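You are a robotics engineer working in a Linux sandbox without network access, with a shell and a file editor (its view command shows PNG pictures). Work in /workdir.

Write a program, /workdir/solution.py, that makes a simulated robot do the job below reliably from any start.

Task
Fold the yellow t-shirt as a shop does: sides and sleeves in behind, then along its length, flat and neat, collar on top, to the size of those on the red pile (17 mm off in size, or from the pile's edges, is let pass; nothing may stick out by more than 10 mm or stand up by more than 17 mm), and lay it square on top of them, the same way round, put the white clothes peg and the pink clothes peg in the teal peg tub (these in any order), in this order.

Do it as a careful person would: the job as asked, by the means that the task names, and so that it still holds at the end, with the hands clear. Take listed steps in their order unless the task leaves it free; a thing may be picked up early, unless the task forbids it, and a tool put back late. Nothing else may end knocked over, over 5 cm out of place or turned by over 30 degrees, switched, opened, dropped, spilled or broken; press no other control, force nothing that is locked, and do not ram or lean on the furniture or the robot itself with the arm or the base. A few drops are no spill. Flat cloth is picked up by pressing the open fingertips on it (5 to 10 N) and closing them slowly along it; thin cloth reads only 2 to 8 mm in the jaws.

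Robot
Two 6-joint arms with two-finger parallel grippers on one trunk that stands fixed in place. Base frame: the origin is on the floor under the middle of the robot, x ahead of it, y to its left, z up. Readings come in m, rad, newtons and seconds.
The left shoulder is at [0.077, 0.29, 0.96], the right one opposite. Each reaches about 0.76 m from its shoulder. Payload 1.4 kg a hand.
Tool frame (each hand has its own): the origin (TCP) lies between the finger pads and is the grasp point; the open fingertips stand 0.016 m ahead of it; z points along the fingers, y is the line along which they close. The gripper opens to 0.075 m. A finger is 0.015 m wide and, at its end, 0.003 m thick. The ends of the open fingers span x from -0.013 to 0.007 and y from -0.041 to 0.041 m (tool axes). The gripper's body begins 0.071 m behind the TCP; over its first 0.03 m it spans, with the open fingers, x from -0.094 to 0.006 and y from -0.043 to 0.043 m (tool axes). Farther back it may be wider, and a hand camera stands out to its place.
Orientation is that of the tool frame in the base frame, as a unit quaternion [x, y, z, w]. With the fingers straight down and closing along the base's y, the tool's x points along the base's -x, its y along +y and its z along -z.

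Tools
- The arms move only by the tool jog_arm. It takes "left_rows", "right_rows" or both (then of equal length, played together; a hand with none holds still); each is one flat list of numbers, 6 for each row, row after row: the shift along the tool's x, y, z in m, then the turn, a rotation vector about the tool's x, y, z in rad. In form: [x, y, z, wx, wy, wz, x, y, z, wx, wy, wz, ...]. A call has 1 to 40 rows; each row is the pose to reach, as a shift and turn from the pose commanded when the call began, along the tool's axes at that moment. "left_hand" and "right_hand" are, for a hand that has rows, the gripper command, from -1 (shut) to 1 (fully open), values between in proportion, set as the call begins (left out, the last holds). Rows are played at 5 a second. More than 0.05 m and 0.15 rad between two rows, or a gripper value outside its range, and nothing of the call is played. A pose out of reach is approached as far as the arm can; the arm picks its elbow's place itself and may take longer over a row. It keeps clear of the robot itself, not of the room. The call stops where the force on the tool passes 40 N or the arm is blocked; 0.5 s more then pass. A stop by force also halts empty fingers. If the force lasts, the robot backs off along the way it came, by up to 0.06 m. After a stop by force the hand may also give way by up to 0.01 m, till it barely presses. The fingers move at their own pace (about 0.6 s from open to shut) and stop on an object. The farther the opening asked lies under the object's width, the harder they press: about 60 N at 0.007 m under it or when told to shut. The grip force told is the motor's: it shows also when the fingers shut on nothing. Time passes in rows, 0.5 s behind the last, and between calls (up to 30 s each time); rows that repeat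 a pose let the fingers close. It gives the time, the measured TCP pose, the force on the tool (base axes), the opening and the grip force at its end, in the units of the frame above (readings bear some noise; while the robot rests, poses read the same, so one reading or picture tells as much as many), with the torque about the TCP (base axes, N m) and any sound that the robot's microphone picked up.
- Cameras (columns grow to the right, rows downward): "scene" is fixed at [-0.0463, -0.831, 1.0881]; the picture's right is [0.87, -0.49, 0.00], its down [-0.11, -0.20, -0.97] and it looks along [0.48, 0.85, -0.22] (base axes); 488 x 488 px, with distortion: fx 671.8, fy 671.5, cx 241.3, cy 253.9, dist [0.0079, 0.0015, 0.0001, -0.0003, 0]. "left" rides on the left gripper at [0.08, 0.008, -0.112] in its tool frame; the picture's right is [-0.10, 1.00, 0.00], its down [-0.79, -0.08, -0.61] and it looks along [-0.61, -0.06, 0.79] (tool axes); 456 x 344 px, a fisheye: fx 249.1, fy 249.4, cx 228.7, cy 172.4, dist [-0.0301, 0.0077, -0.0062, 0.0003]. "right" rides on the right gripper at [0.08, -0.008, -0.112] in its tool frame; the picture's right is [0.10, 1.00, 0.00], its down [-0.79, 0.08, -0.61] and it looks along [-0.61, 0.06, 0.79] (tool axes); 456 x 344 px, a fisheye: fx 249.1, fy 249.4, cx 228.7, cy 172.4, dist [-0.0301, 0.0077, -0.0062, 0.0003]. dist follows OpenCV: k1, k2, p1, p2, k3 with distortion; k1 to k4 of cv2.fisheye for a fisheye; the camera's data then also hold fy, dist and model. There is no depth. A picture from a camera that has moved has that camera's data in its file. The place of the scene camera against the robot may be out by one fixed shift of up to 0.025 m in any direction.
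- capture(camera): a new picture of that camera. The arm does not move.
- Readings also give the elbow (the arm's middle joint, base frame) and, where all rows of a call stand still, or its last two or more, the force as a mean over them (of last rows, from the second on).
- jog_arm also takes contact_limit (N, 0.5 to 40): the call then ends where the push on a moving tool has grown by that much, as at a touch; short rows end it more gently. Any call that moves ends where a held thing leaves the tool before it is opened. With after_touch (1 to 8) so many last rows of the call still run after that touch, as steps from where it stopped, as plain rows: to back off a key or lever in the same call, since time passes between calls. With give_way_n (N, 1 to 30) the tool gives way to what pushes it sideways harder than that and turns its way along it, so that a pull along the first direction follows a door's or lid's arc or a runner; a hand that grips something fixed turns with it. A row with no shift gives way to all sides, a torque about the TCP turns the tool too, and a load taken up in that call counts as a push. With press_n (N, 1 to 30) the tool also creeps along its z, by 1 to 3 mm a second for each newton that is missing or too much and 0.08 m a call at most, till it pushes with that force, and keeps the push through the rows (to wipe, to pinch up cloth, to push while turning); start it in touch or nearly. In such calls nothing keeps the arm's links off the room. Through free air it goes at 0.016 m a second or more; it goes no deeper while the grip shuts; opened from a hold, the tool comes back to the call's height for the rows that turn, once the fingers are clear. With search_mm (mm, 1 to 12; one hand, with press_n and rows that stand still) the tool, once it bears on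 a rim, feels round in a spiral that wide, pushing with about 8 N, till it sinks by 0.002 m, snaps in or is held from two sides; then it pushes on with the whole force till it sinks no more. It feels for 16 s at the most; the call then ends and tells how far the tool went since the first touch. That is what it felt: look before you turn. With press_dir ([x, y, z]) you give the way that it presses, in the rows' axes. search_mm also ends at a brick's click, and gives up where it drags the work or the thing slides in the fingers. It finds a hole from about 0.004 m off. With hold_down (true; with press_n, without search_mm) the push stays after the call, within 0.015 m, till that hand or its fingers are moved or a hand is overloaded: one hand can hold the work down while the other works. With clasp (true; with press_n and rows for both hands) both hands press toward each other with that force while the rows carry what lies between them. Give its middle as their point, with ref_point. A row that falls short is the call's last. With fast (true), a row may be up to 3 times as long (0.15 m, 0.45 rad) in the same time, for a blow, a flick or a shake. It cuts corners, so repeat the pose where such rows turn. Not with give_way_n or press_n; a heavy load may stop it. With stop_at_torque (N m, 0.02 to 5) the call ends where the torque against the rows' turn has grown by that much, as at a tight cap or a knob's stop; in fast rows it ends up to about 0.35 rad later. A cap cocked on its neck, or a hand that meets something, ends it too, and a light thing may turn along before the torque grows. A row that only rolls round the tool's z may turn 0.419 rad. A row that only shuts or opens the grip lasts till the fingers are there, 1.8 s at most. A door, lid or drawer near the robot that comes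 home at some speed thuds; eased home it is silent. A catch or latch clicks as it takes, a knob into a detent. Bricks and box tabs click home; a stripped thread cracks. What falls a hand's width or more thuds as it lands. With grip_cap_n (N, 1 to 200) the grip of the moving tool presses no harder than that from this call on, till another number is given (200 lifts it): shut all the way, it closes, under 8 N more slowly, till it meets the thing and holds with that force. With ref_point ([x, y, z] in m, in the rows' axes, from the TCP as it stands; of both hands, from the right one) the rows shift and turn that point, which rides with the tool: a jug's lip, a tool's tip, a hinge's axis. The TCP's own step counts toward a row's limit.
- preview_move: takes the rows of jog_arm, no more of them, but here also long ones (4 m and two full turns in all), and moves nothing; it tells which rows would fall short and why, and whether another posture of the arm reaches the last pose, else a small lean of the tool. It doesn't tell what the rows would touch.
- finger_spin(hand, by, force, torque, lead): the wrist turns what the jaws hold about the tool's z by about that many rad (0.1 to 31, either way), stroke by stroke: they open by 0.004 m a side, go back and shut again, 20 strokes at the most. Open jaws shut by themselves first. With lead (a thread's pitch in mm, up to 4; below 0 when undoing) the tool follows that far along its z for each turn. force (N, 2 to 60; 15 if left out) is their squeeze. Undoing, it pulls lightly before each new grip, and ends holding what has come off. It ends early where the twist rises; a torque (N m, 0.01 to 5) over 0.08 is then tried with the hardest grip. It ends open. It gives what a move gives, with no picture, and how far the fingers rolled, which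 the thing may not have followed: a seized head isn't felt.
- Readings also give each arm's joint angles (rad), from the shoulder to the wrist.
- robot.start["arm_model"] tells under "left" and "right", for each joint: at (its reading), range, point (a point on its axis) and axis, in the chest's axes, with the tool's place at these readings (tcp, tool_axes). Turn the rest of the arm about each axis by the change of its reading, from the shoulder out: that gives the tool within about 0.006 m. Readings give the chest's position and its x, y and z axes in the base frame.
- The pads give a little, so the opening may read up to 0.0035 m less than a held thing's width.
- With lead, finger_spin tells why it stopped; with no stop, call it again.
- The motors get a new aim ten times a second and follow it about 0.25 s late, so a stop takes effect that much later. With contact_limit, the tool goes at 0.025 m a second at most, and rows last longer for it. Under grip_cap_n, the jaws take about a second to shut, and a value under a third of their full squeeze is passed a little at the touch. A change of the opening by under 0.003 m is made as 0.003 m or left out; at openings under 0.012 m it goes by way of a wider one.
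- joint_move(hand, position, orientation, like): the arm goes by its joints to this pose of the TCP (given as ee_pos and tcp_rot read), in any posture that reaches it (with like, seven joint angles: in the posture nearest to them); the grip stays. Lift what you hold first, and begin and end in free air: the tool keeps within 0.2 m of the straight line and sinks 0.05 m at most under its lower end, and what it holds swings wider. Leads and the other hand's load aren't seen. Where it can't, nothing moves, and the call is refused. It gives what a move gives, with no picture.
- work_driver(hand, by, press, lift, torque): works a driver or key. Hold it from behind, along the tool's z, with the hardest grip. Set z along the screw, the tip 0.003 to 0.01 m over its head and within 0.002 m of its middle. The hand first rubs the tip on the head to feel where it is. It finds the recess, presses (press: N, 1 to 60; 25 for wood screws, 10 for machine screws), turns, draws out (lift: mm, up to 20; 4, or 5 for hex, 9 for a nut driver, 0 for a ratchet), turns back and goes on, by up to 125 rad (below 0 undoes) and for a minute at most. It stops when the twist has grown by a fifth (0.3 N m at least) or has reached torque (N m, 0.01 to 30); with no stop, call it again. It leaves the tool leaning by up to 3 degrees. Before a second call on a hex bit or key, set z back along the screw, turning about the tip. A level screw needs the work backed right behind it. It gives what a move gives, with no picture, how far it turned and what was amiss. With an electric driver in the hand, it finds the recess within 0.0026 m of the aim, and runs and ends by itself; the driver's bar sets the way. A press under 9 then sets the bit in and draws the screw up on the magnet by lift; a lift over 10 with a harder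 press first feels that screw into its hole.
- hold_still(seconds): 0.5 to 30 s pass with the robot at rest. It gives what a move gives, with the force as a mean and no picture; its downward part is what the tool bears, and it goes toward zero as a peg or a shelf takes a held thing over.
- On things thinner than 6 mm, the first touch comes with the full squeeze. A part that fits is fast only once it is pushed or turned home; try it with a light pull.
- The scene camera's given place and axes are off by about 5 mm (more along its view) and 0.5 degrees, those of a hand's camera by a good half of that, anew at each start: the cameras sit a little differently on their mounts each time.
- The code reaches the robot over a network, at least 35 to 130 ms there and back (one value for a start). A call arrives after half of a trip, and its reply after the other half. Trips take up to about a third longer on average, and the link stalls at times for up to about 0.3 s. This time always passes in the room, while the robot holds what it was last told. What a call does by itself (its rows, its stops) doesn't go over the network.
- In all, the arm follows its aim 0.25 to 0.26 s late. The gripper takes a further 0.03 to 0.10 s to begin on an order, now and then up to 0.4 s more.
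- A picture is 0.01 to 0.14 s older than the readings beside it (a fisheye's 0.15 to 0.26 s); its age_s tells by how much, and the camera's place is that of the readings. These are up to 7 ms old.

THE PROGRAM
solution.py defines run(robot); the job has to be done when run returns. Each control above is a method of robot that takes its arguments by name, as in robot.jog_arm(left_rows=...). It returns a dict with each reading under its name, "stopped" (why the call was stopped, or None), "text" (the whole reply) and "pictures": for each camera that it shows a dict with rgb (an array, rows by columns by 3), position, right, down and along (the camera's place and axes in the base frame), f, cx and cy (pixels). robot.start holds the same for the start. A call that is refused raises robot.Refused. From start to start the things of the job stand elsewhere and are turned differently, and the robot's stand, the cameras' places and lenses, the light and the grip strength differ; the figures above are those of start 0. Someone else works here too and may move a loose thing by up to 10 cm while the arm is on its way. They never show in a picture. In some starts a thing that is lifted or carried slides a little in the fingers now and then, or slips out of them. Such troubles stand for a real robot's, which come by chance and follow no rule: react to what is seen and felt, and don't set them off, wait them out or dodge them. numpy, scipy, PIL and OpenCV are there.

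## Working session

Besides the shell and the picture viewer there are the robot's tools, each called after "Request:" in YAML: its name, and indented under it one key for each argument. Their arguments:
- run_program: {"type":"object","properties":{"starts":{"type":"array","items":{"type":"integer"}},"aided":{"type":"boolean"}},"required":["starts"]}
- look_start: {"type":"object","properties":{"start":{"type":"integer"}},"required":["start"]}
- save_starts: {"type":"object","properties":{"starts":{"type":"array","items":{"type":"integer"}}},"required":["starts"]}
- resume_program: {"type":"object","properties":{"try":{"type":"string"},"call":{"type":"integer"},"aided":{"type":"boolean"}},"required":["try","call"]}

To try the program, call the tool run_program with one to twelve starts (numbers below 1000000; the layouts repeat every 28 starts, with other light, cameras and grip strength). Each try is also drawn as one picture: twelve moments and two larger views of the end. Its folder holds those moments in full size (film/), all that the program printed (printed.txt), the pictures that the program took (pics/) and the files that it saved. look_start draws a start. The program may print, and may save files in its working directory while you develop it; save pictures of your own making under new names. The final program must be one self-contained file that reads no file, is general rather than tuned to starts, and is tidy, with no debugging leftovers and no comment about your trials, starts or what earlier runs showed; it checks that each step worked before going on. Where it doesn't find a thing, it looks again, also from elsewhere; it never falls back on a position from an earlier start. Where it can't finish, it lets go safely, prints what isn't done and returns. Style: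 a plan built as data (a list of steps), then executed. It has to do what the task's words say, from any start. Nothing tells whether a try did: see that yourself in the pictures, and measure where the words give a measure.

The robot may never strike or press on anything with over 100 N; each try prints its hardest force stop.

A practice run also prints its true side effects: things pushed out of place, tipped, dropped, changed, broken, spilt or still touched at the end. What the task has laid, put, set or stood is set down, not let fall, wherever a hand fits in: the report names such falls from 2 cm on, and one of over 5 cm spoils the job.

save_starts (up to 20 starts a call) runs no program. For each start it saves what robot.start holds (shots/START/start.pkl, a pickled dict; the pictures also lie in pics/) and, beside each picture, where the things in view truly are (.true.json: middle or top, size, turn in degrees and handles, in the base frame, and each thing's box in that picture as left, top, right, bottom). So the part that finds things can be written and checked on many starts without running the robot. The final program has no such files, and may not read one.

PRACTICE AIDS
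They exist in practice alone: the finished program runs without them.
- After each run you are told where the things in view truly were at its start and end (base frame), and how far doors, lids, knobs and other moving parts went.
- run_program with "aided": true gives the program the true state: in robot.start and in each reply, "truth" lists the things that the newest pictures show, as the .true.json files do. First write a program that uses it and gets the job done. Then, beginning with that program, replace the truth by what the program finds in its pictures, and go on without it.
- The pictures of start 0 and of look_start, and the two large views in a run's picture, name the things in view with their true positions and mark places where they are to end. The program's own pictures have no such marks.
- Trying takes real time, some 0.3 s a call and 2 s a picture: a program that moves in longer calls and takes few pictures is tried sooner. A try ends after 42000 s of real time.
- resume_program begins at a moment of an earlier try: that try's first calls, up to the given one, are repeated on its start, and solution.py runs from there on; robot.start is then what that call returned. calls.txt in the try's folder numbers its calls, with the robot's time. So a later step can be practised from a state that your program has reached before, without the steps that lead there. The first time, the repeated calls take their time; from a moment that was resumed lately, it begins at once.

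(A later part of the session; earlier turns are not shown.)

```bash
cd /workdir; cat src/i_sight.py src/j_spread.py
```

```text
# ---------------------------------------------------------------- seeing the shirt

FLANKS = {side: SLOPES[side] + SLEEVES[side] + SIDES[side] for side in (1, -1)}
CORNERS = {side: SIDES[side] + HEMS[side] for side in (1, -1)}
OPEN_HALF = COLLAR + FLANKS[-1] + HEMS[-1]
WHOLE_SHIRT = BODY + SLEEVES[1] + SLEEVES[-1]
PINCH_DEPTH = 0.027


class Grip:
    """Where the inner finger stands on the cloth, the direction in which the outer one closes, and its leeway."""

    def __init__(self, place, closing, twist):
        self.place, self.closing, self.twist = place, closing, twist

    def suited_to(self, arm):
        """The grip crossing the rim as obliquely as this arm needs to reach it."""
        swivel = min(np.linspace(-0.9, 0.9, 13), key=lambda turn: abs(turn) - 40 * min(
            arm.spare_pinch(self.place, self.closing + turn, self.twist) + 0.01, 0))
        inward = PINCH_DEPTH * heading(self.closing)
        return Grip(self.place + (np.cos(swivel) - 1) * inward + np.sin(swivel) / 2 * left_of(inward),
                    self.closing + swivel, self.twist)


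class Sight:
    """The shirt from above: its outline, and where the print on its chest shows."""

    def __init__(self, outline, colours):
        self.outline = outline
        inside = ndimage.binary_erosion(outline.mask, iterations=4)
        self.print = outline.grid.all_places()[ndimage.binary_opening(colours.print & inside)]

    def face_up(self, frame):
        return (norm(self.print - frame(0.0, 0.283)) < 0.08).sum() * self.outline.grid.cell**2 > 3e-4

    def pose(self):
        """The frame in which the flat shirt explains most of the outline."""
        patterns = (BODY, *FLANKS.values(), CORNERS[1] + CORNERS[-1])
        frames = [frame for pattern in patterns for frame in self.outline.find(pattern, 5)]
        return max(frames, key=lambda frame: self.shows(WHOLE_SHIRT, frame))

    def shows(self, pattern, frame):
        return self.outline.agreement(pattern, frame, 0.008)

    def edge_grip(self, index, twist, depth=PINCH_DEPTH):
        """A grip across the rim at one of its points."""
        points = self.outline.points
        along = points[(index + 7) % len(points)] - points[index - 7]
        inward = left_of(unit(along))
        return Grip(points[index] + depth * inward, angle_of(inward), twist)

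    def grip_near(self, place, twist):
        return self.edge_grip(norm(self.outline.points - place).argmin(), twist)

    def hem_grip(self, frame, side):
        """A grip at this corner of the hem; None if the rim has no corner thereabouts."""
        points = frame.local(self.outline.points) * [side, 1]
        off = norm(points - (HALF_BODY, 0.0))
        index = np.where(off < 0.16, points @ (0.7, -1.0), -np.inf).argmax()
        return self.edge_grip(index, 0.8) if off[index] < 0.12 else None

    def shows_shoulder(self, frame, side):
        return norm(self.outline.points - frame(side * 0.13, 0.398)).min() < 0.035

    def grip_far_from(self, place):
        return self.edge_grip(norm(self.outline.points - place).argmax(), 0.7, 0.03)


class Eyes:
    """Looks for the shirt where it is expected, and farther afield till all of it is seen; views serve till a grasp."""

    def __init__(self, rig, scene):
        self.rig, self.scene = rig, scene

    def look(self, height=0.005):
        centre, views = self.scene.shirt.mean(0), self.scene.shirt_views
        places = np.vstack([centre + (self.scene.shirt[k::1 + k] - centre) * share
                            for k, share in enumerate((1.0, 0.75, 0.5, 0.25))])
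        for turn in range(5):
            size = norm(places - places.mean(0)).max()
            if turn or not views:
                views += self.rig.look_at(self.rig.by_distance(places.mean(0))[0], places, 1 + min(int(size / 0.11), 3))
            grid = Grid(centre, 0.45, 0.0015)
            image, seen = top_view(views, grid, height)
            colours, everywhere = Colours(image), grid.all_places()
            on_table = self.scene.on_table(everywhere)
            mask = ndimage.binary_opening((colours.shirt | colours.print) & seen & on_table, iterations=2)
            if mask.sum() * grid.cell**2 < 0.004:
                places = everywhere[on_table][::2001]
                continue
            outline = Outline(mask, grid)
            whole = np.r_[outline.points, everywhere[::10, ::10][outline.mask[::10, ::10] > 0]]
            cut = whole[~grid.sample(ndimage.binary_erosion(seen, iterations=5), whole)]
            if not len(cut):
                self.scene.shirt = (outline.points + 0.03 * outline.normals)[::10]
                return Sight(outline, colours)
            places, centre = disc(cut[len(cut) // 2], 0.1), outline.centre
        raise Trouble("the yellow shirt is not to be seen")


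# ---------------------------------------------------------------- spreading the shirt

ALONG, OVERRUN, MOST_LAYS = np.pi / 2, 0.035, 24


class Lay:
    """A way to hang the shirt up and draw it out over the table, along the x of a frame.

    In that frame, `held` tells what each hand holds and `cloth` what the shirt covers in the end. The steps that follow
    need `pinches` (hand, place, closing, twist), `reaches` (hand, place) and `room` (places). The hands end at `height`.
    """

    def __init__(self, held, cloth, height, pinches, reaches=(), room=()):
        self.hands = {side: np.subtract(place, (OVERRUN, 0.0)) for side, place in held.items()}
        self.pinches, self.reaches, self.room, self.touchdown = pinches, reaches, room, np.subtract(min(cloth), (0.08, 0.0))
        self.height, self.rim = height, Line(cloth + cloth[:1], 0.045)
        self.cloth = np.r_[cloth, self.rim.points, [np.mean(cloth, 0)]]
        self.depth = np.mean([place[0] for place in held.values()]) - min(cloth)[0]
        self.travel = np.array([self.depth + 0.05, 0.0])

    def frames(self, scene, arms):
        """The best places on the table for it, best first. Where room is short, the cloth may touch the pile."""
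        spots, pile = scene.spots(0.0125, np.arange(0, 2 * np.pi, 0.08)), scene.things["pile"]
        cost = np.zeros(len(spots.turn))
        for place in self.cloth:
            cost = np.maximum(cost, worry(scene.room(spots(place), "pile") - 0.025, 0.008))
            spots, cost = spots[cost < 12], cost[cost < 12]
        cost += 5 * np.sqrt(worry(np.min([pile.gap(spots(place)) for place in self.cloth], 0) - 0.02, 0.008))
        cost += np.minimum(worry(scene.room(spots(self.touchdown))), 10)
        cost += sum(worry(scene.room(spots(place)), 0.01) for place in self.room)
        for side, place in self.reaches:
            cost += worry(arms[side].spare_reach(spots(place), 0.03) - 0.03, 0.04) + worry(TRUNK[0].gap(spots(place)) - 0.08)
        for side, end in self.hands.items():
            cost += worry(arms[side].spare_reach(spots(end), 0.0) - 0.03, 0.01) + worry(scene.gap(spots(end)) - 0.05, 0.012)
            cost += worry(arms[side].spare_reach(spots(end - self.travel), self.depth) - 0.02)
            wrist = spots(end) + 0.12 * unit(arms[side].base[:2] - spots(end))
            cost += worry(scene.gap(wrist)) * np.clip((arms[side].distance(spots(end)) - 0.55) / 0.2, 0, 1)
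            for place in (spots(end), spots(end - self.travel)):
                cost += worry(TRUNK[0].gap(place) - 0.07) + worry(scene.things["others"].gap(place) - 0.06)
        for side, place, closing, twist in self.pinches:
            cost += worry(arms[side].spare_pinch(spots(place), spots.turn + closing, twist) - 0.01, 0.012)
            cost += worry(scene.gap(spots(place)) - 0.045, 0.012)
        if len(self.hands) == 2:
            gap = spots(self.hands["left"]) - spots(self.hands["right"])
            cost += worry(gap[:, 1] - 0.1)
        for _ in range(5 if len(cost) else 0):
            frame = spots[cost.argmin()]
            cost[(norm(spots.origin - frame.origin) < 0.03) & (abs(wrap(spots.turn - frame.turn)) < 0.13)] = np.inf
            yield frame

    def ways(self, grips, frame, level):
        taken = np.array([grip.place for grip in grips.values()])
        ends = np.array([frame(self.hands[arm.side]) for arm in grips])
        starts = ends - self.travel @ frame.axes
        for i, arm in enumerate(grips):
            starts += arm.within_reach(starts[i], self.depth + 0.03) - starts[i]
        turn = wrap(angle_of(ends[0] - ends[-1]) - angle_of(taken[0] - taken[-1]))
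        twist, stations = 0.4 if len(grips) == 2 else 9.0, {}
        for (arm, grip), start, end in zip(grips.items(), starts, ends):
            offsets = grip.place - taken.mean(0), rot_z(-turn)[:2, :2] @ (start - starts.mean(0))
            rows = [station(grip.place, level + height, grip.closing, grip.twist) for height in (-0.003, 0.05)]
            for share, height in ((0.25, 0.65 * self.depth), (0.6, self.depth + 0.03), (1.0, self.depth + 0.03)):
                place = (1 - share) * taken.mean(0) + share * starts.mean(0)
                place += rot_z(share * turn)[:2, :2] @ ((1 - share) * offsets[0] + share * offsets[1])
                rows.append(station(place, height, grip.closing + share * turn, twist))
            stations[arm] = rows + [station(place, height, grip.closing + turn, twist) for place, height in
                                    ((start + 0.04 * frame.across, self.depth - 0.025), (end - 0.11 * frame.across, 0.065),
                                     (end - 0.04 * frame.across, 0.016 + self.height), (end, self.height))]
        return ways_through(stations, np.array([25, 48, 48, 48, 35, 40, 22, 11]) / 1000)


def one_hand_lay(side):
    cloth = [(0.0, 0.0), (-0.15, 0.04), (-0.3, 0.08), (-0.45, 0.08), (-0.51, 0.0), (-0.45, -0.08), (-0.3, -0.08),
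             (-0.15, -0.04)]
    return Lay({side: (0.02, 0.0)}, cloth, 0.015,
               [("right", (-0.02, 0.0), 0.0, 1.0)] + [("left", (-0.47, y), 0.0, 0.7) for y in (-0.06, 0.06)])


def diagonal_lay(span):
    cloth = [(0.0, 0.0), (-0.13, 0.02), (-0.22, 0.07), (-0.28, 0.15), (-0.3, 0.25), (-0.295, 0.38), (0.0, span)]
    return Lay({"right": (0.02, 0.0), "left": (0.02, span)}, cloth, 0.035,
               [("right", (-0.28, 0.23), 0.0, 0.7), ("right", (-0.14, 0.03), 1.0, 0.7), ("left", (0.0, span), 0.0, 2.0),
                ("left", (-0.29, 0.37), 0.0, 2.0)])


def hem_lay(span):
    cloth = [(0.0, HALF_BODY), (-0.31, 0.2), (-0.43, 0.07), (-0.43, -0.07), (-0.31, -0.2), (0.0, -HALF_BODY)]
    return Lay({"right": (-0.01, span / 2), "left": (-0.01, -span / 2)}, cloth, 0.012,
               [("right", (-0.37, 0.12), 0.0, 0.4), ("left", (-0.02, 0.14), 0.8, 0.8)])


def side_lay(shoulder, hem, edge, *needs):
    cloth = [(edge, 0.4), (0.05, 0.437), (-0.125, 0.437), (-0.24, 0.311), (-0.159, 0.0), (edge, 0.0)]
    return Lay({"right": shoulder, "left": hem}, cloth, 0.012, *needs)


FOLD_LINE, HEM_FLAP = 0.107, 0.046
BEFORE_FOLDING = [("right", (-FOLD_LINE, 0.39), ALONG, 0.4), ("left", (HEM_FLAP - HALF_BODY, 0.02), ALONG, 0.4)]
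FOLDING_LAY = side_lay((0.112, 0.392), (0.102, 0.016), 0.095,
                       [("left", (-0.226, 0.313), 0.6, 0.5), ("left", (-0.147, 0.014), 0.0, 0.9),
                        ("right", (0.08, 0.4), 0.9, 0.4)], [("right", (0.08, y)) for y in (0.14, 0.62)],
                       [(0.11, 0.42), *((-0.11, y) for y in (0.1, 0.2, 0.3, 0.4)), (-0.16, 0.48)])


class Spreader:
    """Hangs the shirt up and lays it out, again and again, till it lies flat and face up."""

    def __init__(self, rig, scene, hands, eyes):
        self.rig, self.scene, self.hands, self.eyes = rig, scene, hands, eyes
        self.done, self.laid, self.strip = [None], None, None

    def hang(self, grips, lay):
        """Does one lay; False if the arms cannot reach."""
        grips = {arm: grip.suited_to(arm) for arm, grip in grips.items()}
        level = self.scene.level([grip.place - out * heading(grip.closing) for grip in grips.values()
                                  for out in (0.0, PINCH.opening)])
        if level is None or min(arm.spare_pinch(grip.place, 0.0, 2.0) for arm, grip in grips.items()) < -0.05:
            return False
        for frame in lay.frames(self.scene, {arm.side: arm for arm in self.rig.arms}):
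            course = self.hands.plan([lay.ways(grips, frame, level)])
            if course:
                if self.hands.take(course):
                    self.laid = frame if self.hands.follow(course) else None
                    self.hands.set_down(course)
                    self.scene.shirt = frame(lay.rim.widened(0.04))
                return True
        return False

    def side_move(self, shoulder, hem, span):
        span = max(span, norm(shoulder.place - hem.place)) + 0.015
        return "side", {self.rig.right: shoulder, self.rig.left: hem}, side_lay((0.125, span), (0.149, 0.005), 0.15, BEFORE_FOLDING)

    def moves(self, sight):
        """What could be done after the last lays, the most promising first: its name, the grips and the lay."""
        left, right = self.rig.arms
        frame = sight.pose()
        known = sight.outline.area > 0.078 and sight.shows(WHOLE_SHIRT, frame) > 0.3
        hems = {side: sight.hem_grip(frame, side) if known else None for side in (1, -1)}
        sides = [side for side in ((1, -1) if sight.face_up(frame) and self.done[-1] != "side" else (-1, 1)) if hems[side]]
        if self.done[-1] == "side" and (not hems[-1] or self.done[-4:] == ["side"] * 4):
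            sides = []
        if self.strip and not sides:
            yield self.side_move(sight.grip_near(self.strip(-0.075, 0.425), 0.4), sight.grip_near(self.strip(-0.13, -0.04), 0.8), 0.37)
        for side, (x, y) in itertools.product(sides, ((0.13, 0.398), (0.09, 0.415), (0.055, 0.43))):
            if sight.shows_shoulder(frame, side) or self.done[-1] == "hem":
                yield self.side_move(sight.grip_near(frame(side * x, y), 0.4), hems[side], np.hypot(HALF_BODY - x, y) - 0.03)
        if len(sides) == 2 and self.done[-1] != "hem" and sight.shows(CORNERS[1] + CORNERS[-1], frame) > 0.55:
            corners = sorted(hems.values(), key=lambda grip: grip.place[1])
            yield "hem", dict(zip((right, left), corners)), hem_lay(norm(corners[0].place - corners[1].place) + 0.01)
        if known and self.done[-1] != "end":
            for side in sides or (-1,):
                yield "end", {left: hems[side] if sides else sight.grip_near(frame(-0.25, 0.32), 0.7)}, one_hand_lay("left")
        far = sight.grip_far_from(self.laid.origin if self.laid else sight.outline.centre)
        ends = sorted([far, sight.grip_far_from(far.place)], key=lambda grip: grip.place[1])
        span = norm(ends[0].place - ends[1].place)
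        if self.done[-1] == "end" and span > 0.37:
            yield "ends", {right: ends[0], left: ends[1]}, diagonal_lay(span + 0.02)
        for arm in self.rig.arms:
            for grip in (far, sight.grip_near(arm.base[:2] + (0.35, 0.0), 1.0)):
                yield "end", {arm: grip}, one_hand_lay(arm.side)
        for arm, share in itertools.product(self.rig.by_distance(sight.outline.centre), (0.0, 0.5, 0.85)):
            near = sight.grip_near(arm.base[:2], 9.0)
            near.place += (1 - share) * (sight.outline.centre - near.place)
            yield "middle", {arm: near}, one_hand_lay(arm.side)

    def spread(self):
        for _ in range(MOST_LAYS):
            sight = self.eyes.look()
            frame = sight.outline.find(OPEN_HALF)[0]
            if self.done[-1] == "side" and sight.face_up(frame) and sight.shows(OPEN_HALF, frame) > 0.7:
                self.done.append("fold")
                return
            self.done.append(next((name for name, grips, lay in self.moves(sight) if self.hang(grips, lay)), None))
            self.strip = None
            if self.done[-1] is None:
                raise Trouble("the shirt is out of reach")
        raise Trouble("the shirt could not be spread out")
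```

```bash
cd /workdir; cat src/k_fold.py src/l_stack.py src/y_plan.py
```

```text
# ---------------------------------------------------------------- folding

STRIP_WIDTH, HEM_WIDTH = 0.176, 0.156
LANDING, DRIFT = {1: 0.34, -1: 0.327}, 0.013
CORNER_PINCH = Grasp(0.046, 7.0, 0.0018, 0.018, scoop=0.023, berth=0.024)
STRIP_AREA = list(itertools.product(np.linspace(-0.14, 0.13, 6), np.linspace(-0.03, 0.47, 10)))


class Strip:
    """The shirt with its sides `folded` in: its frame, at the middle of the hem, and its width along its length."""

    def __init__(self, outline, frame, folded):
        for _ in range(2):
            x, y = frame.local(outline.points).T
            facing = (outline.normals @ frame.axes.T)[:, 0] * (abs(y - 0.2) < 0.18)
            slant, middle = np.mean([np.polyfit(y[side * facing > 0.7], x[side * facing > 0.7] - side * STRIP_WIDTH / 2, 1)
                                     for side in folded], 0)
            frame = Frame(frame(middle, np.median(y[(abs(x - middle) < 0.07) & (y < 0.2)])), frame.turn - slant)
        self.frame, self.points = frame, frame.local(outline.points)
        x, y = self.points.T
        self.length = y.max()
        self.sides = np.array([[pick(x[abs(y - share * self.length) < 0.015]) for pick in (min, max)]
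                               for share in np.linspace(0.08, 0.85, 6)])
        self.widths = np.diff(self.sides)[:, 0]
        self.collar = frame.local(outline.find(COLLAR)[0](HALF_COLLAR[-1]))

    def farthest(self, *outward):
        return self.points[(self.points @ outward).argmax()]


class Folder:
    """Folds the spread shirt."""

    def __init__(self, rig, scene, hands, eyes, spreader):
        self.rig, self.scene, self.hands, self.eyes, self.spreader = rig, scene, hands, eyes, spreader
        self.frame = self.packet = None

    def take(self, options, grasp):
        """Takes hold of the cloth for the first of the ways that can be followed."""
        course = self.hands.plan(options, grasp)
        if course is None:
            raise Trouble("the shirt is out of reach")
        if not self.hands.take(course):
            raise Miss("the fingers did not get hold of the shirt")
        return course

    def move(self, options, grasp=PINCH):
        course = self.take(options, grasp)
        held = self.hands.follow(course)
        self.hands.set_down(course)
        if not held:
            raise Trouble("the shirt slipped out of the fingers")
        return course

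    def strip(self, *folded):
        strip = Strip(self.eyes.look(0.008).outline, self.frame, folded)
        self.frame = self.spreader.strip = strip.frame
        return strip

    def fold_first_side(self):
        """Hangs the shirt by the line of the fold and lays it face down, the side on top."""
        sight = self.eyes.look()
        outline, grips = sight.outline, {}
        for arm, pattern, x in zip(self.rig.arms, (CORNERS[-1], COLLAR + SLOPES[-1]), (HEM_FLAP - HALF_BODY, -FOLD_LINE)):
            frame = outline.refine(pattern, outline.find(OPEN_HALF)[0], 0.02)
            points = frame.local(outline.points)
            edge = (arm.sign * points[abs(points[:, 0] - x) < 0.003, 1]).min()
            grips[arm] = Grip(frame(x, arm.sign * (edge + PINCH_DEPTH)), frame.turn + arm.sign * ALONG, 0.3)
        self.spreader.hang(grips, FOLDING_LAY)
        sight = self.eyes.look()
        self.frame = sight.outline.find(OPEN_HALF)[0]
        if sight.shows(OPEN_HALF, self.frame) < 0.65 or sight.face_up(self.frame):
            raise Trouble("the shirt does not lie flat and face down")
        strip = self.strip(1)
        askew = max(abs(strip.collar[0]), abs(strip.sides[:3] - (0.006 - HALF_BODY, STRIP_WIDTH / 2)).max())
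        if askew > 0.022 or strip.farthest(-1.0, 0.1)[0] > -0.21:
            raise Trouble("the first side is not folded neatly")

    def turn_in(self, held, width, closing, rise, shift):
        """Turns the held point over the second fold, on a low arc."""
        frame, goal = self.frame, np.array([STRIP_WIDTH - 2 * width - held[0], held[1] + shift])
        arc = ((0, -0.003, 0.8), (0.03, 0.015, 0.8), (0.3, rise, 0.6), (0.7, rise, 0.3), (1, 0.005 + 0.3 * rise, 0.15))
        stations = [station(frame(held + (goal - held) * share), height, frame.turn + closing * (1 - 2 * share), 0.3,
                            -share, tilt) for share, height, tilt in arc]
        self.move(ways_through({arm: stations}, 0.02) for arm in self.rig.arms)

    def fold_second_side(self):
        self.turn_in(self.strip(1).farthest(-1.0, -1.0) + (0.024, 0.012), HEM_WIDTH, 0.0, 0.035, 0.0)

    def fold_second_sleeve(self):
        self.turn_in(self.strip(1).farthest(-1.0, 0.1) + (0.027, 0.0), STRIP_WIDTH, 0.6, 0.07, 0.012)
        self.scene.shirt = self.frame(STRIP_AREA)
        if abs(self.strip(-1, 1).widths - STRIP_WIDTH).max() > 0.028:
            raise Trouble("the second side is not folded neatly")

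    @staticmethod
    def collar_ways(strip, near, far, tow):
        frame, stations = strip.frame, {}
        for arm, side, edge in zip((far, near), (-1, 1), strip.sides[-1]):
            x = edge - side * 0.023
            top = strip.points[abs(strip.points[:, 0] - x) < 0.004, 1].max() - PINCH_DEPTH
            end = tow + LANDING[side] - top
            arc = ((top, -0.003, 1, 0, 0.8), (top + 0.015, 0.02, 1, 0, 0.8), (top + tow - 0.01, 0.07, 1, 0, 0.8),
                   (top + tow - 0.04, 0.09, 0.6, 0, 0.8), (tow + 0.235, 0.09, -0.4, -0.3, 0.8),
                   (end + 0.07, 0.07, -1, -0.7, 0.5), (end, 0.02, -1, -1.0, 0.25))
            stations[arm] = [station(frame(x + DRIFT * max(-askew, 0), y), height, frame.turn - ALONG - 0.7 * side * askew,
                                     0.25, lean, tilt) for y, height, askew, lean, tilt in arc]
        return ways_through(stations, np.array([20, 22, 20, 25, 25, 18]) / 1000)

    def fold_length(self):
        """Draws the strip straight by its shoulders and turns them over onto the hem."""
        strip, frame = self.strip(-1, 1), self.frame
        options = (self.collar_ways(strip, near, near.partner, tow) for near in self.rig.arms[::-1]
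                   for tow in np.arange(0.11, 0.38, 0.02) if near.spare_reach(frame(0.08, tow - 0.04), 0.03) > 0.03)
        course = self.move(options, CORNER_PINCH)
        self.spreader.strip = None
        shoulders = np.mean([way.places[-1, :2] for way in course.ways], 0)
        self.measure(Frame(shoulders + 0.06 * frame.up, frame.turn + np.pi), 0.0)

    def measure(self, expected, height):
        self.scene.shirt = disc(expected.origin, 0.19)
        self.packet = Packet(self.eyes.look(height + 0.015).outline, expected.turn)
        if abs(self.packet.size - FOLDED).max() > 0.025:
            raise Trouble("the folded shirt is not of the pile's size")
        return self.packet


# ---------------------------------------------------------------- onto the pile

WEDGE = Grasp(0.072, 1.5, 0.004, 0.05, slide=0.105)
WEDGE_HEIGHT, WEDGE_LEAN, WEDGE_INSET = 0.036, 1.35, np.array([-0.03, 0.08])
TRAIL, TRAIL_LENGTH, TWIST_GAIN = -0.63, 0.14, 2.5
SQUARE = np.array([(-0.5, -0.5), (0.5, -0.5), (0.5, 0.5), (-0.5, 0.5)])


class Haul:
    """The way on which the packet, held at `hold` and trailing behind it like a cart, comes to lie square on the pile.

    The fingers point `entry` to the left of the packet's width, and at first by `twist` more.
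    """

    def __init__(self, scene, arm, frame, hold, entry, twist=0.0):
        self.scene, self.arm, self.hold, self.entry, self.twist = scene, arm, hold, entry, twist
        self.start = Frame(frame(hold), frame.turn)
        self.distance = norm(scene.pile(hold) - frame(hold)) + 0.001
        tries = [least_squares(self.faults, [self.distance, 0, swerve, 0, 0, 0], x_scale=[0.1, 0.3, 1, 1, 1, 1], max_nfev=40,
                               bounds=([0, -0.6] + [-1.25] * 4, [1.5, 0.6] + [1.25] * 4)) for swerve in (0.0, 0.9)]
        best = min(tries, key=lambda result: result.cost)
        self.cost, (self.places, self.turns, self.pointings) = best.cost, self.trace(best.x)

    def trace(self, controls):
        """From its length, the hand's twist and the steering: the hold's places, the packet's turns, the hand's turns."""
        shares = np.linspace(0, 1, 25)
        steps = controls[0] * np.diff(shares, prepend=0)
        twists = np.interp(shares, (0, 0.25, 0.8, 1), (self.twist, controls[1], controls[1], controls[1] / 3))
        steering = np.interp(shares, np.linspace(0, 1, 4), controls[2:])
        turns = self.start.turn + np.cumsum(steps * (np.sin(steering) / TRAIL_LENGTH + TWIST_GAIN * twists))
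        places = self.start.origin + np.cumsum((steps * heading(turns + TRAIL + steering)).T, 0)
        return places, turns, turns + self.entry + twists

    def faults(self, controls):
        places, turns, pointings = self.trace(controls)
        corners = np.array([Frame(places, turns)(corner - self.hold) for corner in SQUARE * FOLDED])
        room = self.scene.room(corners.reshape(-1, 2), "pile").reshape(4, -1)
        return np.r_[(corners[:, -1] - self.scene.pile(SQUARE * FOLDED)).ravel() / 0.006,
                     controls / [0.3, 0.15, 1.2, 1.0, 1.0, 0.9], np.diff(controls[2:]) / 1.5,
                     np.maximum(self.arm.distance(places - 0.18 * heading(pointings).T) - 0.56, 0) / 0.015,
                     np.minimum(room - np.minimum(room[:, :1], 0.01), 0).min(0) / 0.03]

    def ways(self, short=0.0):
        """The way of the hand till `short` before its end."""
        along = np.r_[0, np.cumsum(norm(np.diff(self.places, axis=0)))]
        gaps = np.minimum.accumulate(self.scene.things["pile"].gap(self.places))
        heights = np.interp(gaps, (0.05, 0.11), (PILE_HEIGHT, 0.0))
        heights *= np.interp(along[-1] - along, (0.12, 0.22), (1.0, 1.33))
        heights = np.minimum(heights, along + PILE_HEIGHT * (gaps[0] < 0.0 or self.distance < 0.15))
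        count = max((along <= along[-1] - short + 1e-6).sum(), 2)
        self.expected = Frame(Frame(self.places, self.turns)[count - 1](-self.hold), self.turns[count - 1])
        return ways_through({self.arm: [station(place, WEDGE_HEIGHT + height, pointing, 0.1, WEDGE_LEAN, 0.1) for
                                        place, height, pointing in zip(self.places[:count], heights, self.pointings)]}, 0.015)


class Stacker:
    """Takes the right corner of the fold between level fingers and draws the packet over the table and onto the pile."""

    def __init__(self, rig, scene, hands, eyes, folder):
        self.rig, self.scene, self.hands, self.eyes, self.folder = rig, scene, hands, eyes, folder

    def watch(self, arm, where, turn, height):
        """Where the held packet lies, as the other hand's camera sees it."""
        self.scene.shirt = disc(where, 0.2)
        self.scene.shirt_views = self.rig.look_at(arm.partner, self.scene.shirt, 1)
        frame = Packet(self.eyes.look(height + 0.017).outline, turn).frame
        self.scene.shirt_views = []
        return frame

    def draw(self, arm, entry, frame):
        """Goes in ever shorter legs, each planned anew from where the packet is seen to be."""
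        hold, pile = frame.local(arm.aimed_pose()[0][:2]), self.scene.pile
        for short in (0.1, 0.03, 0.008, 0.0):
            twist = wrap(angle_of(arm.aimed_pose()[1][:, 2]) - entry - frame.turn)
            haul = Haul(self.scene, arm, frame, hold, entry, twist)
            course = Course(haul.ways(short), self.scene.blocks())
            if course.fault > 12 or not self.hands.follow(course):
                raise Trouble("the folded shirt could not be drawn onto the pile")
            if short:
                frame, place = self.watch(arm, pile(-0.04, 0.02), haul.expected.turn, PILE_HEIGHT), arm.aimed_pose()[0][:2]
                hold = frame.local(place) if short < 0.05 else hold
                frame = Frame(Frame(place, frame.turn)(-hold), frame.turn)

    def stack(self):
        self.scene.find_pile()
        packet = self.folder.measure(self.folder.packet.frame, 0.0)
        hold = packet.size * SQUARE[1] + WEDGE_INSET
        hauls = [Haul(self.scene, arm, packet.frame, hold, ALONG + askew)
                 for askew in (0.15, -0.1, -0.35) for arm in self.rig.arms]
        hauls.sort(key=lambda haul: haul.cost - 4 * haul.entry + 3 * haul.arm.sign)
        course = self.folder.take((haul.ways() for haul in hauls), WEDGE)
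        arm = course.arms[0]
        try:
            frame = self.watch(arm, packet.frame.origin, packet.frame.turn, 0.0)
            self.draw(arm, wrap(angle_of(arm.aimed_pose()[1][:, 2]) - frame.turn), frame)
        finally:
            self.hands.let_go([arm], WEDGE.release, WEDGE.slide)
        self.check(self.folder.measure(self.scene.pile, PILE_HEIGHT))

    def check(self, packet):
        rim = self.scene.pile.local(packet.rim)
        if abs(np.r_[rim.max(0), -rim.min(0)] - np.tile(FOLDED / 2, 2)).max() > 0.017:
            raise Trouble("the folded shirt does not lie square on the pile")


# ---------------------------------------------------------------- the plan

MOST_FRESH_STARTS, MOST_MISSES = 8, 2


class Step:
    """One step of the plan. If it fails and `again` names an earlier step, the plan goes on from there."""

    def __init__(self, name, action, *arguments, again=None):
        self.name, self.action, self.arguments, self.again = name, action, arguments, again


def make_plan(rig):
    scene = Scene(rig)
    hands, eyes = Hands(rig, scene), Eyes(rig, scene)
    pegs = Pegs(rig, scene, hands)
    spreader = Spreader(rig, scene, hands, eyes)
    folder = Folder(rig, scene, hands, eyes, spreader)
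    stacker = Stacker(rig, scene, hands, eyes, folder)
    spread = "spread the shirt"
    return [Step("find the things", scene.explore),
            *(Step(f"move the {peg} aside", pegs.clear_away, peg) for peg in PEGS),
            Step(spread, spreader.spread),
            Step("fold in the first side", folder.fold_first_side, again=spread),
            Step("fold in the second side", folder.fold_second_side, again=spread),
            Step("fold in the second sleeve", folder.fold_second_sleeve, again=spread),
            Step("fold it along its length", folder.fold_length, again=spread),
            Step("lay it on the pile", stacker.stack, again=spread),
            *(Step(f"put the {peg} in the tub", pegs.put_in_tub, peg) for peg in PEGS)]


def execute(plan):
    """Does the steps in their order; gives those that are not done."""
    names, index, fresh_starts, misses = [step.name for step in plan], 0, 0, 0
    while index < len(plan):
        step = plan[index]
        try:
            step.action(*step.arguments)
            index, misses = index + 1, 0
        except Trouble as trouble:
            print(f"{step.name}: {trouble}")
            if isinstance(trouble, Miss) and misses < MOST_MISSES:
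                misses += 1
            elif step.again and fresh_starts < MOST_FRESH_STARTS:
                index, fresh_starts, misses = names.index(step.again), fresh_starts + 1, 0
            else:
                break
    return names[index:]


def run(robot):
    rig = Rig(robot)
    left_undone = execute(make_plan(rig))
    for arm in rig.arms:
        rig.rest(arm)
    print("Not done: " + ", ".join(left_undone) if left_undone else "Done.")
```

```bash
cd /workdir; cat src/c_motion.py src/e_planner.py
```

```text
# ---------------------------------------------------------------- motion

class Rig:
    """Moves both arms in the base frame, making up for their calibration and friction."""

    def __init__(self, robot):
        self.robot = robot
        self.left, self.right = Arm("left", robot.start), Arm("right", robot.start)
        self.arms = self.right.partner, self.left.partner = [self.left, self.right]
        self.outlooks = {arm: self.make_outlooks(arm) for arm in self.arms}

    def note(self, reply):
        for arm in self.arms:
            arm.update(reply)

    def get_in_step(self, arm, q):
        """An absolute move, after which the commanded pose is known."""
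        p, tool = forward(arm.base, q)
        reply = self.robot.joint_move(hand=arm.side, position=(p - TIP_AHEAD * tool[:, 2]).tolist(),
                                      orientation=Rotation.from_matrix(tool).as_quat().tolist())
        arm.way = np.sign(q - arm.read)
        self.note(reply)
        arm.aim, arm.command, arm.in_step = q.copy(), q.copy(), True

    def recover(self, arm):
        """After a call that broke off: up into free air and back in step."""
        p, tool = forward(arm.base, arm.read)
        away = 0.04 * UP * (p[2] < TABLE + 0.12) + 0.02 * unit(forward(arm.base, arm.rest_joints())[0] - p)
        self.note(self.robot.jog_arm(**{arm.side + "_rows": [float(x) for share in (0.7, 1.4)
                                                             for x in (*(share * tool.T @ away), 0, 0, 0)]}))
        for q in (np.clip(arm.read, JOINT_LOW + 0.05, JOINT_HIGH - 0.05), arm.rest_joints()):
            try:
                return self.get_in_step(arm, q)
            except self.robot.Refused:
                continue
        raise Trouble(f"the {arm.side} arm is stuck")

    @staticmethod
    def commands(arm, track, pushes):
        """Joint commands that lead the track by the friction and press down with the given forces."""
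        way, last, out = arm.way, arm.aim, []
        for q, push in zip(track, pushes):
            way = np.clip(way + (q - last) / 0.004, -1, 1)
            points, axes, tool = skeleton(arm.base, q)
            torque = np.cross(axes, points[5] + tool @ TIP - points) @ (-push * UP)
            out.append(q + JOINT_LAG * way + torque / JOINT_STIFFNESS)
            last = q
        return np.clip(out, JOINT_LOW - [0, 0, 0.08, 0.03, 0.03, 0.04], JOINT_HIGH + 0.035), way

    def play(self, tracks, jaws=None, push=0.0, settle=0):
        """Plays joint tracks of equal length; False if the robot broke them off."""
        count = len(next(iter(tracks.values())))
        plans, ways = {}, {}
        for arm, track in tracks.items():
            commands, ways[arm] = self.commands(arm, track, np.broadcast_to(push, count))
            plans[arm] = [arm.command, *commands, *[commands[-1]] * settle]
        longest, i = 0.0, 1
        while i < len(plans[arm]):
            size = max(self.row_size(a, plan[i - 1], plan[i]) for a, plan in plans.items())
            if size > 2.9:
                for plan in plans.values():
                    plan.insert(i, (plan[i - 1] + plan[i]) / 2)
            else:
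                longest, i = max(longest, size), i + 1
        for first in range(1, i, 40):
            call = {"fast": True} if longest > 0.98 else {}
            for arm, plan in plans.items():
                call[arm.side + "_rows"] = self.rows(arm, plan[first - 1], plan[first:first + 40])
                if jaws and arm in jaws:
                    arm.jaw = jaws[arm]
                    call[arm.side + "_hand"] = float(np.clip(2 * arm.jaw / JAW_OPEN - 1, -1, 1))
            reply = self.robot.jog_arm(**call)
            self.note(reply)
            if reply["stopped"] or "out of reach" in reply["text"]:
                for arm in plans:
                    arm.aim, arm.command, arm.in_step = arm.read.copy(), arm.read.copy(), False
                return False
        for arm, plan in plans.items():
            arm.aim, arm.command, arm.way = np.array(tracks[arm][-1]), plan[-1], ways[arm]
        return True

    def allows(self, tracks):
        """Asks the robot whether it would follow these tracks."""
        call = {arm.side + "_rows": self.rows(arm, arm.command, track[::-1 - len(track) // 40][::-1])
                for arm, track in tracks.items()}
        try:
            return "would meet" not in self.robot.preview_move(**call)["text"]
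        except self.robot.Refused:
            return True

    @staticmethod
    def rows(arm, origin, commands):
        p0, tool0 = forward(arm.base, origin)
        rows = []
        for q in commands:
            p, tool = forward(arm.base, q)
            rows += [*(tool0.T @ (p - p0 - TIP_AHEAD * (tool[:, 2] - tool0[:, 2]))), *turn_of(tool0.T @ tool)]
        return [float(x) for x in rows]

    def row_size(self, arm, q0, q1):
        row = self.rows(arm, q0, [q1])
        return max(norm(row[:3]) / 0.05, norm(row[3:]) / 0.15)

    def swing(self, goals, jaws=None, settle=0, floor=0.1):
        """Moves by the joints through free air, keeping the fingertips `floor` above the table on the way."""
        count = int(max(np.ceil(abs((q - arm.aim) * [1, 1, 1, 0.7, 0.7, 0.6]).max() / 0.2) for arm, q in goals.items()))
        count = max(count, 1)
        tracks = {}
        for arm, goal in goals.items():
            tracks[arm] = [arm.aim + (goal - arm.aim) * i / count for i in range(1, count + 1)]
            for q in tracks[arm][:-1]:
                while forward(arm.base, q)[0][2] < TABLE + floor and q[1] > -0.9:
                    q[1] -= 0.03
        if not self.play(tracks, jaws, settle=settle):
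            for arm in goals:
                self.recover(arm)

    def grip(self, jaws, rows=3, push=0.0):
        return self.play({arm: [arm.aim] * rows for arm in jaws}, jaws, push)

    def rest(self, *arms):
        goals = {arm: arm.rest_joints() for arm in arms if abs(arm.rest_joints() - arm.aim).max() > 0.02}
        if goals:
            self.swing(goals)

    def snap(self, arm):
        return View(arm, np.array(self.robot.capture(camera=arm.side)["pictures"][arm.side]["rgb"]))

    def view_from(self, arm, q):
        self.swing({arm: q}, {arm: 0.0}, settle=2)
        if arm.width > 0.004:
            self.grip({arm: 0.0}, 2)
        return self.snap(arm)

    @staticmethod
    def make_outlooks(arm):
        """Postures well above the table to look from, with the camera's place and axes in each."""
        postures = np.random.default_rng(1).uniform([-1.2, -0.5, 0.5, 0.3, -0.8, -1.8], [1.2, 1.3, 2.0, 1.48, 0.8, 1.8],
                                                    (7000, 6))
        kept = []
        for q in postures:
            p, tool = forward(arm.base, q)
            if p[2] > TABLE + 0.17 and 0.22 < p[0] < 0.7 and tool[2, 2] < -0.5 and -0.1 < p[1] * arm.sign < 0.48:
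                kept.append((q, p + tool @ arm.mount[0], tool @ arm.mount[1]))
        return [np.array(column) for column in zip(*kept)]

    def outlook_quality(self, arm, points):
        """For each outlook and point, how sharply and how squarely the point is seen."""
        _, places, axes = self.outlooks[arm]
        offsets = points - places[:, None]
        at = np.clip(arm.lens.pixels(offsets @ axes), 0, [455, 343]).astype(int)
        clear = ndimage.binary_erosion(clear_pixels(arm.side, True), iterations=6)
        return clear[at[..., 1], at[..., 0]] * abs(offsets[..., 2])**3 / norm(offsets)**4

    def free_outlooks(self, arm):
        """Parks the other arm unless it holds something, and tells which outlooks can be reached past it."""
        other = arm.partner
        if not other.holding:
            self.rest(other)
        balls = bodies(arm.base, np.linspace(arm.rest_joints(), self.outlooks[arm][0], 3)[1:])[3]
        gaps = norm(balls[..., None, :] - bodies(other.base, other.aim)[3]) - BALLS - BALLS[:, None]
        return gaps.min((0, 2, 3)) > 0.05

    def look_at(self, arm, places, count):
        """`count` views that together show these places on the table best."""
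        quality = self.outlook_quality(arm, on_plane(places, 0.0)) * self.free_outlooks(arm)[:, None]
        chosen = []
        for _ in range(3 * count):
            chosen = chosen[1:] if len(chosen) == count else chosen
            had = quality[chosen].max(0) if chosen else 0.0
            chosen.append(np.log(np.maximum(quality, had) + 0.01 * quality + 0.05).sum(1).argmax())
        postures = sorted(self.outlooks[arm][0][chosen], key=lambda q: abs(q - arm.aim).max())
        return [self.view_from(arm, np.clip(q - arm.joint_error(q), JOINT_LOW, JOINT_HIGH)) for q in postures]

    def look_round(self, arm, places, count):
        """Views of these places from `count` different sides, taken as they are asked for."""
        self.rest(arm.partner)
        postures, cameras, _ = self.outlooks[arm]
        merit = np.log(self.outlook_quality(arm, on_plane(places, 0.02)) + 0.05).sum(1)
        for _ in range(count):
            best = merit.argmax()
            merit[norm(cameras - cameras[best]) < 0.09] = -np.inf
            yield self.view_from(arm, np.clip(postures[best] - arm.joint_error(postures[best]), JOINT_LOW, JOINT_HIGH))

    def by_distance(self, place):
        return sorted(self.arms, key=lambda arm: (arm.holding, arm.distance(place)))


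# ---------------------------------------------------------------- planning the arms' postures

BALLS = np.array([0.02, 0.03, 0.03, 0.05, 0.038, 0.027, 0.016, 0.048, 0.046, 0.06, 0.048, 0.045, 0.05, 0.04, 0.04, 0.04])
TRANSIT_ROWS, HOVER_HEIGHTS, HOVER_ASIDE = 7, (0.085, 0.05, 0.025, 0.01), (0.06, 0.025, 0.0, 0.0)
TOUCH_ROW = TRANSIT_ROWS + len(HOVER_HEIGHTS)
OPEN_ROW, HOLD_ROW = TOUCH_ROW + 1, TOUCH_ROW + 2


def bodies(base, q):
    """For many postures at once: the fingertips, the tool's y and z axes, and the centres of the arm's BALLS."""
    swing, lift, bend, tilt, yaw, roll = np.moveaxis(q[..., None], -2, 0)
    out = np.concatenate([np.cos(swing), np.sin(swing), 0 * swing], -1)
    side = out[..., [1, 0, 2]] * [-1, 1, 0]

    def ray(angle):
        return np.sin(angle) * out + np.cos(angle) * UP

    elbow = base + SHOULDER * out + UPPER_ARM * ray(lift)
    knuckle = elbow + FOREARM * ray(lift + bend + FOREARM_BEND)
    back, ahead, under = -ray(lift + bend), ray(lift + bend + tilt), ray(lift + bend + tilt + np.pi / 2)
    wrist = knuckle + WRIST * ahead
    across, z = np.cos(yaw) * side + np.sin(yaw) * ahead, np.cos(yaw) * ahead - np.sin(yaw) * side
    x, y = np.cos(roll) * under + np.sin(roll) * across, np.cos(roll) * across - np.sin(roll) * under
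    tip = wrist + TIP[0] * x + TIP[2] * z
    roots = tip - 0.03 * x - 0.07 * z
    return tip, y, z, np.stack([
        tip - 0.008 * x - 0.035 * z, roots + 0.033 * y, roots - 0.033 * y, wrist + 0.082 * z, wrist + 0.04 * z,
        tip + 0.08 * x - 0.13 * z, tip + 0.035 * x - 0.13 * z, wrist, wrist - 0.045 * under, knuckle,
        knuckle + 0.08 * back, knuckle + 0.16 * back, knuckle + 0.24 * back,
        *(base + share * (elbow - base) for share in (0.25, 0.5, 0.75))], -2)


class Block:
    """An upright box that the arms keep clear of."""

    def __init__(self, centre, turn, half, top):
        self.centre, self.turn, self.half, self.top = np.asarray(centre, float), turn, np.asarray(half, float), top

    def beyond(self, places):
        return abs((np.asarray(places)[..., :2] - self.centre) @ rot_z(self.turn)[:2, :2]) - self.half

    def gap(self, places):
        """Signed distance of places (x, y) or points (x, y, z)."""
        over = self.beyond(places)
        if np.shape(places)[-1] == 3:
            over = np.concatenate([over, places[..., 2:] - self.top], -1)
        return norm(np.maximum(over, 0)) + np.minimum(over.max(-1), 0)


TRUNK = [Block((0.0, 0.0), 0.0, (0.158, 0.445), 0.897), Block((0.0, 0.0), 0.0, (0.03, 0.03), 2.0)]


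class Grasp:
    """How the open fingers take hold, and the `least` that they then hold.

    They touch down with `force`, `slide` on over the table, and shut while the hand moves on by `scoop`. To let go they
    open by `release`. The hand gives other things a `berth`.
    """

    def __init__(self, opening, force, least, release, scoop=0.0, slide=0.0, berth=0.012):
        self.opening, self.force, self.least, self.release = opening, force, least, release
        self.scoop, self.slide, self.berth = scoop, slide, berth


class Way:
    """Where a hand's fingertips are to be row by row, the direction in which they close, and their lean that way.

    `twist`, `tilt` and `slack` say by how much the closing, the pointing and the place may comfortably be off.
    """

    def __init__(self, places, closing, twist, lean=0.0, tilt=0.8, slack=0.001):
        self.places = np.array(places, float)
        self.closing, self.twist, self.lean, self.tilt, self.slack = (np.broadcast_to(v, len(self.places)).astype(float)
                                                                      for v in (closing, twist, lean, tilt, slack))
        self.pointing = np.c_[(heading(self.closing) * np.sin(self.lean)).T, -np.cos(self.lean)]

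    @classmethod
    def like(cls, places, tool, slack):
        """A way on which the hand keeps this orientation."""
        way = cls(places, angle_of(np.cross(UP, tool[:, 0]) if abs(tool[2, 1]) > 0.7 else tool[:, 1]), 0.2, 0.0, 0.3, slack)
        way.pointing[:] = tool[:, 2]
        return way

    def with_approach(self, grasp, side):
        """The way with an approach before it that comes down from the arm's own `side`."""
        first, inward = np.r_[np.zeros(HOLD_ROW, int), :len(self.places)], heading(self.closing[0])
        way = Way(*(v[first] for v in (self.places, self.closing, self.twist, self.lean, self.tilt, self.slack)))
        way.places[:HOLD_ROW] -= grasp.scoop * np.r_[inward * np.cos(self.lean[0]), np.sin(self.lean[0])]
        way.places[:OPEN_ROW, :2] -= grasp.slide * inward
        way.places[:TOUCH_ROW, 2] += np.r_[[0.15] * TRANSIT_ROWS, HOVER_HEIGHTS]
        way.places[TRANSIT_ROWS:TOUCH_ROW, 1] += side * np.array(HOVER_ASIDE)
        way.slack[TRANSIT_ROWS:TOUCH_ROW] += 0.2 * np.array(HOVER_ASIDE)
        way.twist[:TRANSIT_ROWS] = way.tilt[:TRANSIT_ROWS] = way.slack[:TRANSIT_ROWS] = 9.0
        return way


class Course:
    """Joint tracks along the hands' ways that keep within the joints' ranges and clear of everything.

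    With a `grasp`, they begin with the approach that it needs.
    """

    def __init__(self, ways, blocks, grasp=None):
        self.arms, self.blocks, self.grasp = list(ways), blocks, grasp
        self.ways = [way.with_approach(grasp, arm.sign * (len(ways) - 1)) if grasp else way for arm, way in ways.items()]
        self.length, self.row = len(self.ways[0].places), HOLD_ROW if grasp else 0
        rows = np.arange(self.length)[:, None]
        self.transit = (rows < TRANSIT_ROWS) & bool(grasp)
        self.berth = np.r_[0.012, 0.012, [grasp.berth if grasp else 0.012] * 7] + 0.02 * self.transit
        self.level = (rows == TOUCH_ROW) & bool(grasp and not grasp.slide)
        self.start = np.concatenate([arm.aim + arm.joint_error(arm.aim) for arm in self.arms])
        self.idle = [bodies(arm.partner.base, arm.partner.aim)[3] for arm in self.arms]
        guesses = itertools.product(*(self.guesses(arm, way) for arm, way in zip(self.arms, self.ways)))
        rough = min((self.improve(np.hstack(guess), 7) for guess in guesses), key=lambda result: result[0])
        self.cost, q = self.improve(rough[1], 25)
        self.fault = abs(self.strains(q)[0]).max()
        self.sound = self.fault < 5
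        self.tracks = {arm: np.array([row - arm.joint_error(row) for row in q[:, 6 * i:6 * i + 6]])
                       for i, arm in enumerate(self.arms)}

    def part(self, rows):
        return {arm: np.array([np.interp(rows, np.arange(self.length), joint) for joint in track.T]).T
                for arm, track in self.tracks.items()}

    def guesses(self, arm, way):
        bearings = np.unwrap([arm.bearing(p) for p in way.places])
        rolls = np.unwrap(bearings + np.pi / 2 - way.closing, period=np.pi) * (way.twist.min() < 3)
        wanted = (rolls.max() + rolls.min()) / 2 if self.grasp else rolls[0] - arm.aim[5]
        rolls -= np.pi * np.round(wanted / np.pi)
        other = rolls - np.pi * np.sign(rolls.mean() + 1e-9)
        leans = np.clip((arm.distance(way.places) - 0.42) * 3, 0, 1.3) + 3 * np.maximum(way.places[:, 2] - 0.95, 0)
        options = [rolls] + [other] * bool(self.grasp and abs(other).max() < 2.4)
        if self.grasp and self.grasp.slide:
            bearings, leans, options = way.closing, way.lean, np.outer((-1, 1), np.full(self.length, np.pi / 2))
        if not self.grasp:
            yield np.tile(arm.aim, (self.length, 1))
        for option in options:
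            q = np.array([inverse(arm.base, p, tool_frame(bearing, min(lean, 1.7), roll))
                          for p, bearing, lean, roll in zip(way.places, bearings, leans, np.clip(option, -1.9, 1.9))])
            if self.grasp:
                q[:TRANSIT_ROWS] = np.linspace(arm.aim, q[0], TRANSIT_ROWS + 1)[1:]
            yield np.clip(q, JOINT_LOW + 0.1, JOINT_HIGH)

    def strains(self, q):
        """What must hold and what is only wished for, each scaled so that 1 is slight."""
        musts, wishes, balls = [], [], []
        for i, (arm, way) in enumerate(zip(self.arms, self.ways)):
            joints = q[..., 6 * i:6 * i + 6]
            read = joints - arm.error[:6]
            tip, y, z, centres = bodies(arm.base + arm.error[22:25], joints)
            balls.append(np.stack([centres, bodies(arm.base, read)[3]]))
            hand = balls[-1][..., 1:10, :]
            gaps = [block.gap(hand[0]) - self.berth for block in self.blocks] + [block.gap(hand[1]) - 0.032 for block in TRUNK]
            gaps = np.min(gaps + [hand[0][..., 2] - TABLE - 0.002, norm(hand[1] - arm.base) - 0.082], 0) - BALLS[1:10]
            musts += [(tip - way.places) / way.slack[:, None], np.minimum(gaps, 0) / 0.002,
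                      np.maximum(TABLE + 0.1 - tip[..., 2:], 0) * self.transit / 0.005,
                      (read - np.clip(read, JOINT_LOW, JOINT_HIGH)) / 0.005, y[..., 2:] * self.level / 0.015,
                      np.maximum(z[..., 2:] + 0.69, 0) * self.level / 0.01,
                      np.maximum(0.85 - read[..., 2:3], 0) * self.level / 0.06]
            astray = y[..., 0] * np.sin(way.closing) - y[..., 1] * np.cos(way.closing)
            wishes += [np.stack([astray, 0.7 * (y * way.pointing).sum(-1)], -1) / way.twist[:, None],
                       (z - way.pointing) / way.tilt[:, None], np.maximum(1.2 - read[..., 2:3], 0) / 0.35]
        one, other = (balls + self.idle)[:2]
        gaps = (norm(one[..., None, :] - other[..., None, :, :]) - BALLS - BALLS[:, None]).min((0, -1))
        musts.append(np.maximum(0.028 + 0.05 * self.transit - gaps, 0) / 0.002)
        wishes.append(np.maximum(0.06 - gaps, 0) / 0.03)
        return np.concatenate(musts, -1), np.concatenate(wishes, -1)

    def improve(self, q, rounds):
        """Damped Gauss-Newton on the strains and on the tracks' roughness."""
        count, width = q.shape
        stiffness, damping = 0.2**-2, 30.0

        def cost_of(track):
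            steps = np.diff(track, axis=0, prepend=self.start[None])
            return sum((part**2).sum() for part in self.strains(track)) + stiffness * (steps**2).sum()

        cost = cost_of(q)
        for _ in range(rounds):
            strain = np.concatenate(self.strains(q + 1e-5 * np.eye(width + 1, width, -1)[:, None]), -1)
            change = ((strain[1:] - strain[0]) * 1e5).transpose(1, 0, 2)
            steps = np.diff(q, axis=0, prepend=self.start[None], append=q[-1:])
            slope = (change @ strain[0][..., None])[..., 0] - stiffness * np.diff(steps, axis=0)
            squares, bands = change @ change.transpose(0, 2, 1), np.zeros((width + 1, count, width))
            for k in range(width):
                bands[k, :, :width - k] = np.diagonal(squares, k, 1, 2)
            bands[width] = -stiffness
            diagonal = bands[0] + stiffness * np.r_[[2] * (count - 1), 1][:, None]
            for _ in range(6):
                bands[0] = diagonal + damping
                trial = q - solveh_banded(bands.reshape(width + 1, -1), slope.ravel(), lower=True).reshape(q.shape)
                gain = cost - cost_of(trial)
                damping *= 0.4 if gain > 0 else 8
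                if gain > 0:
                    q, cost = trial, cost - gain
                    break
            if gain < 0.02:
                break
        return cost, q
```

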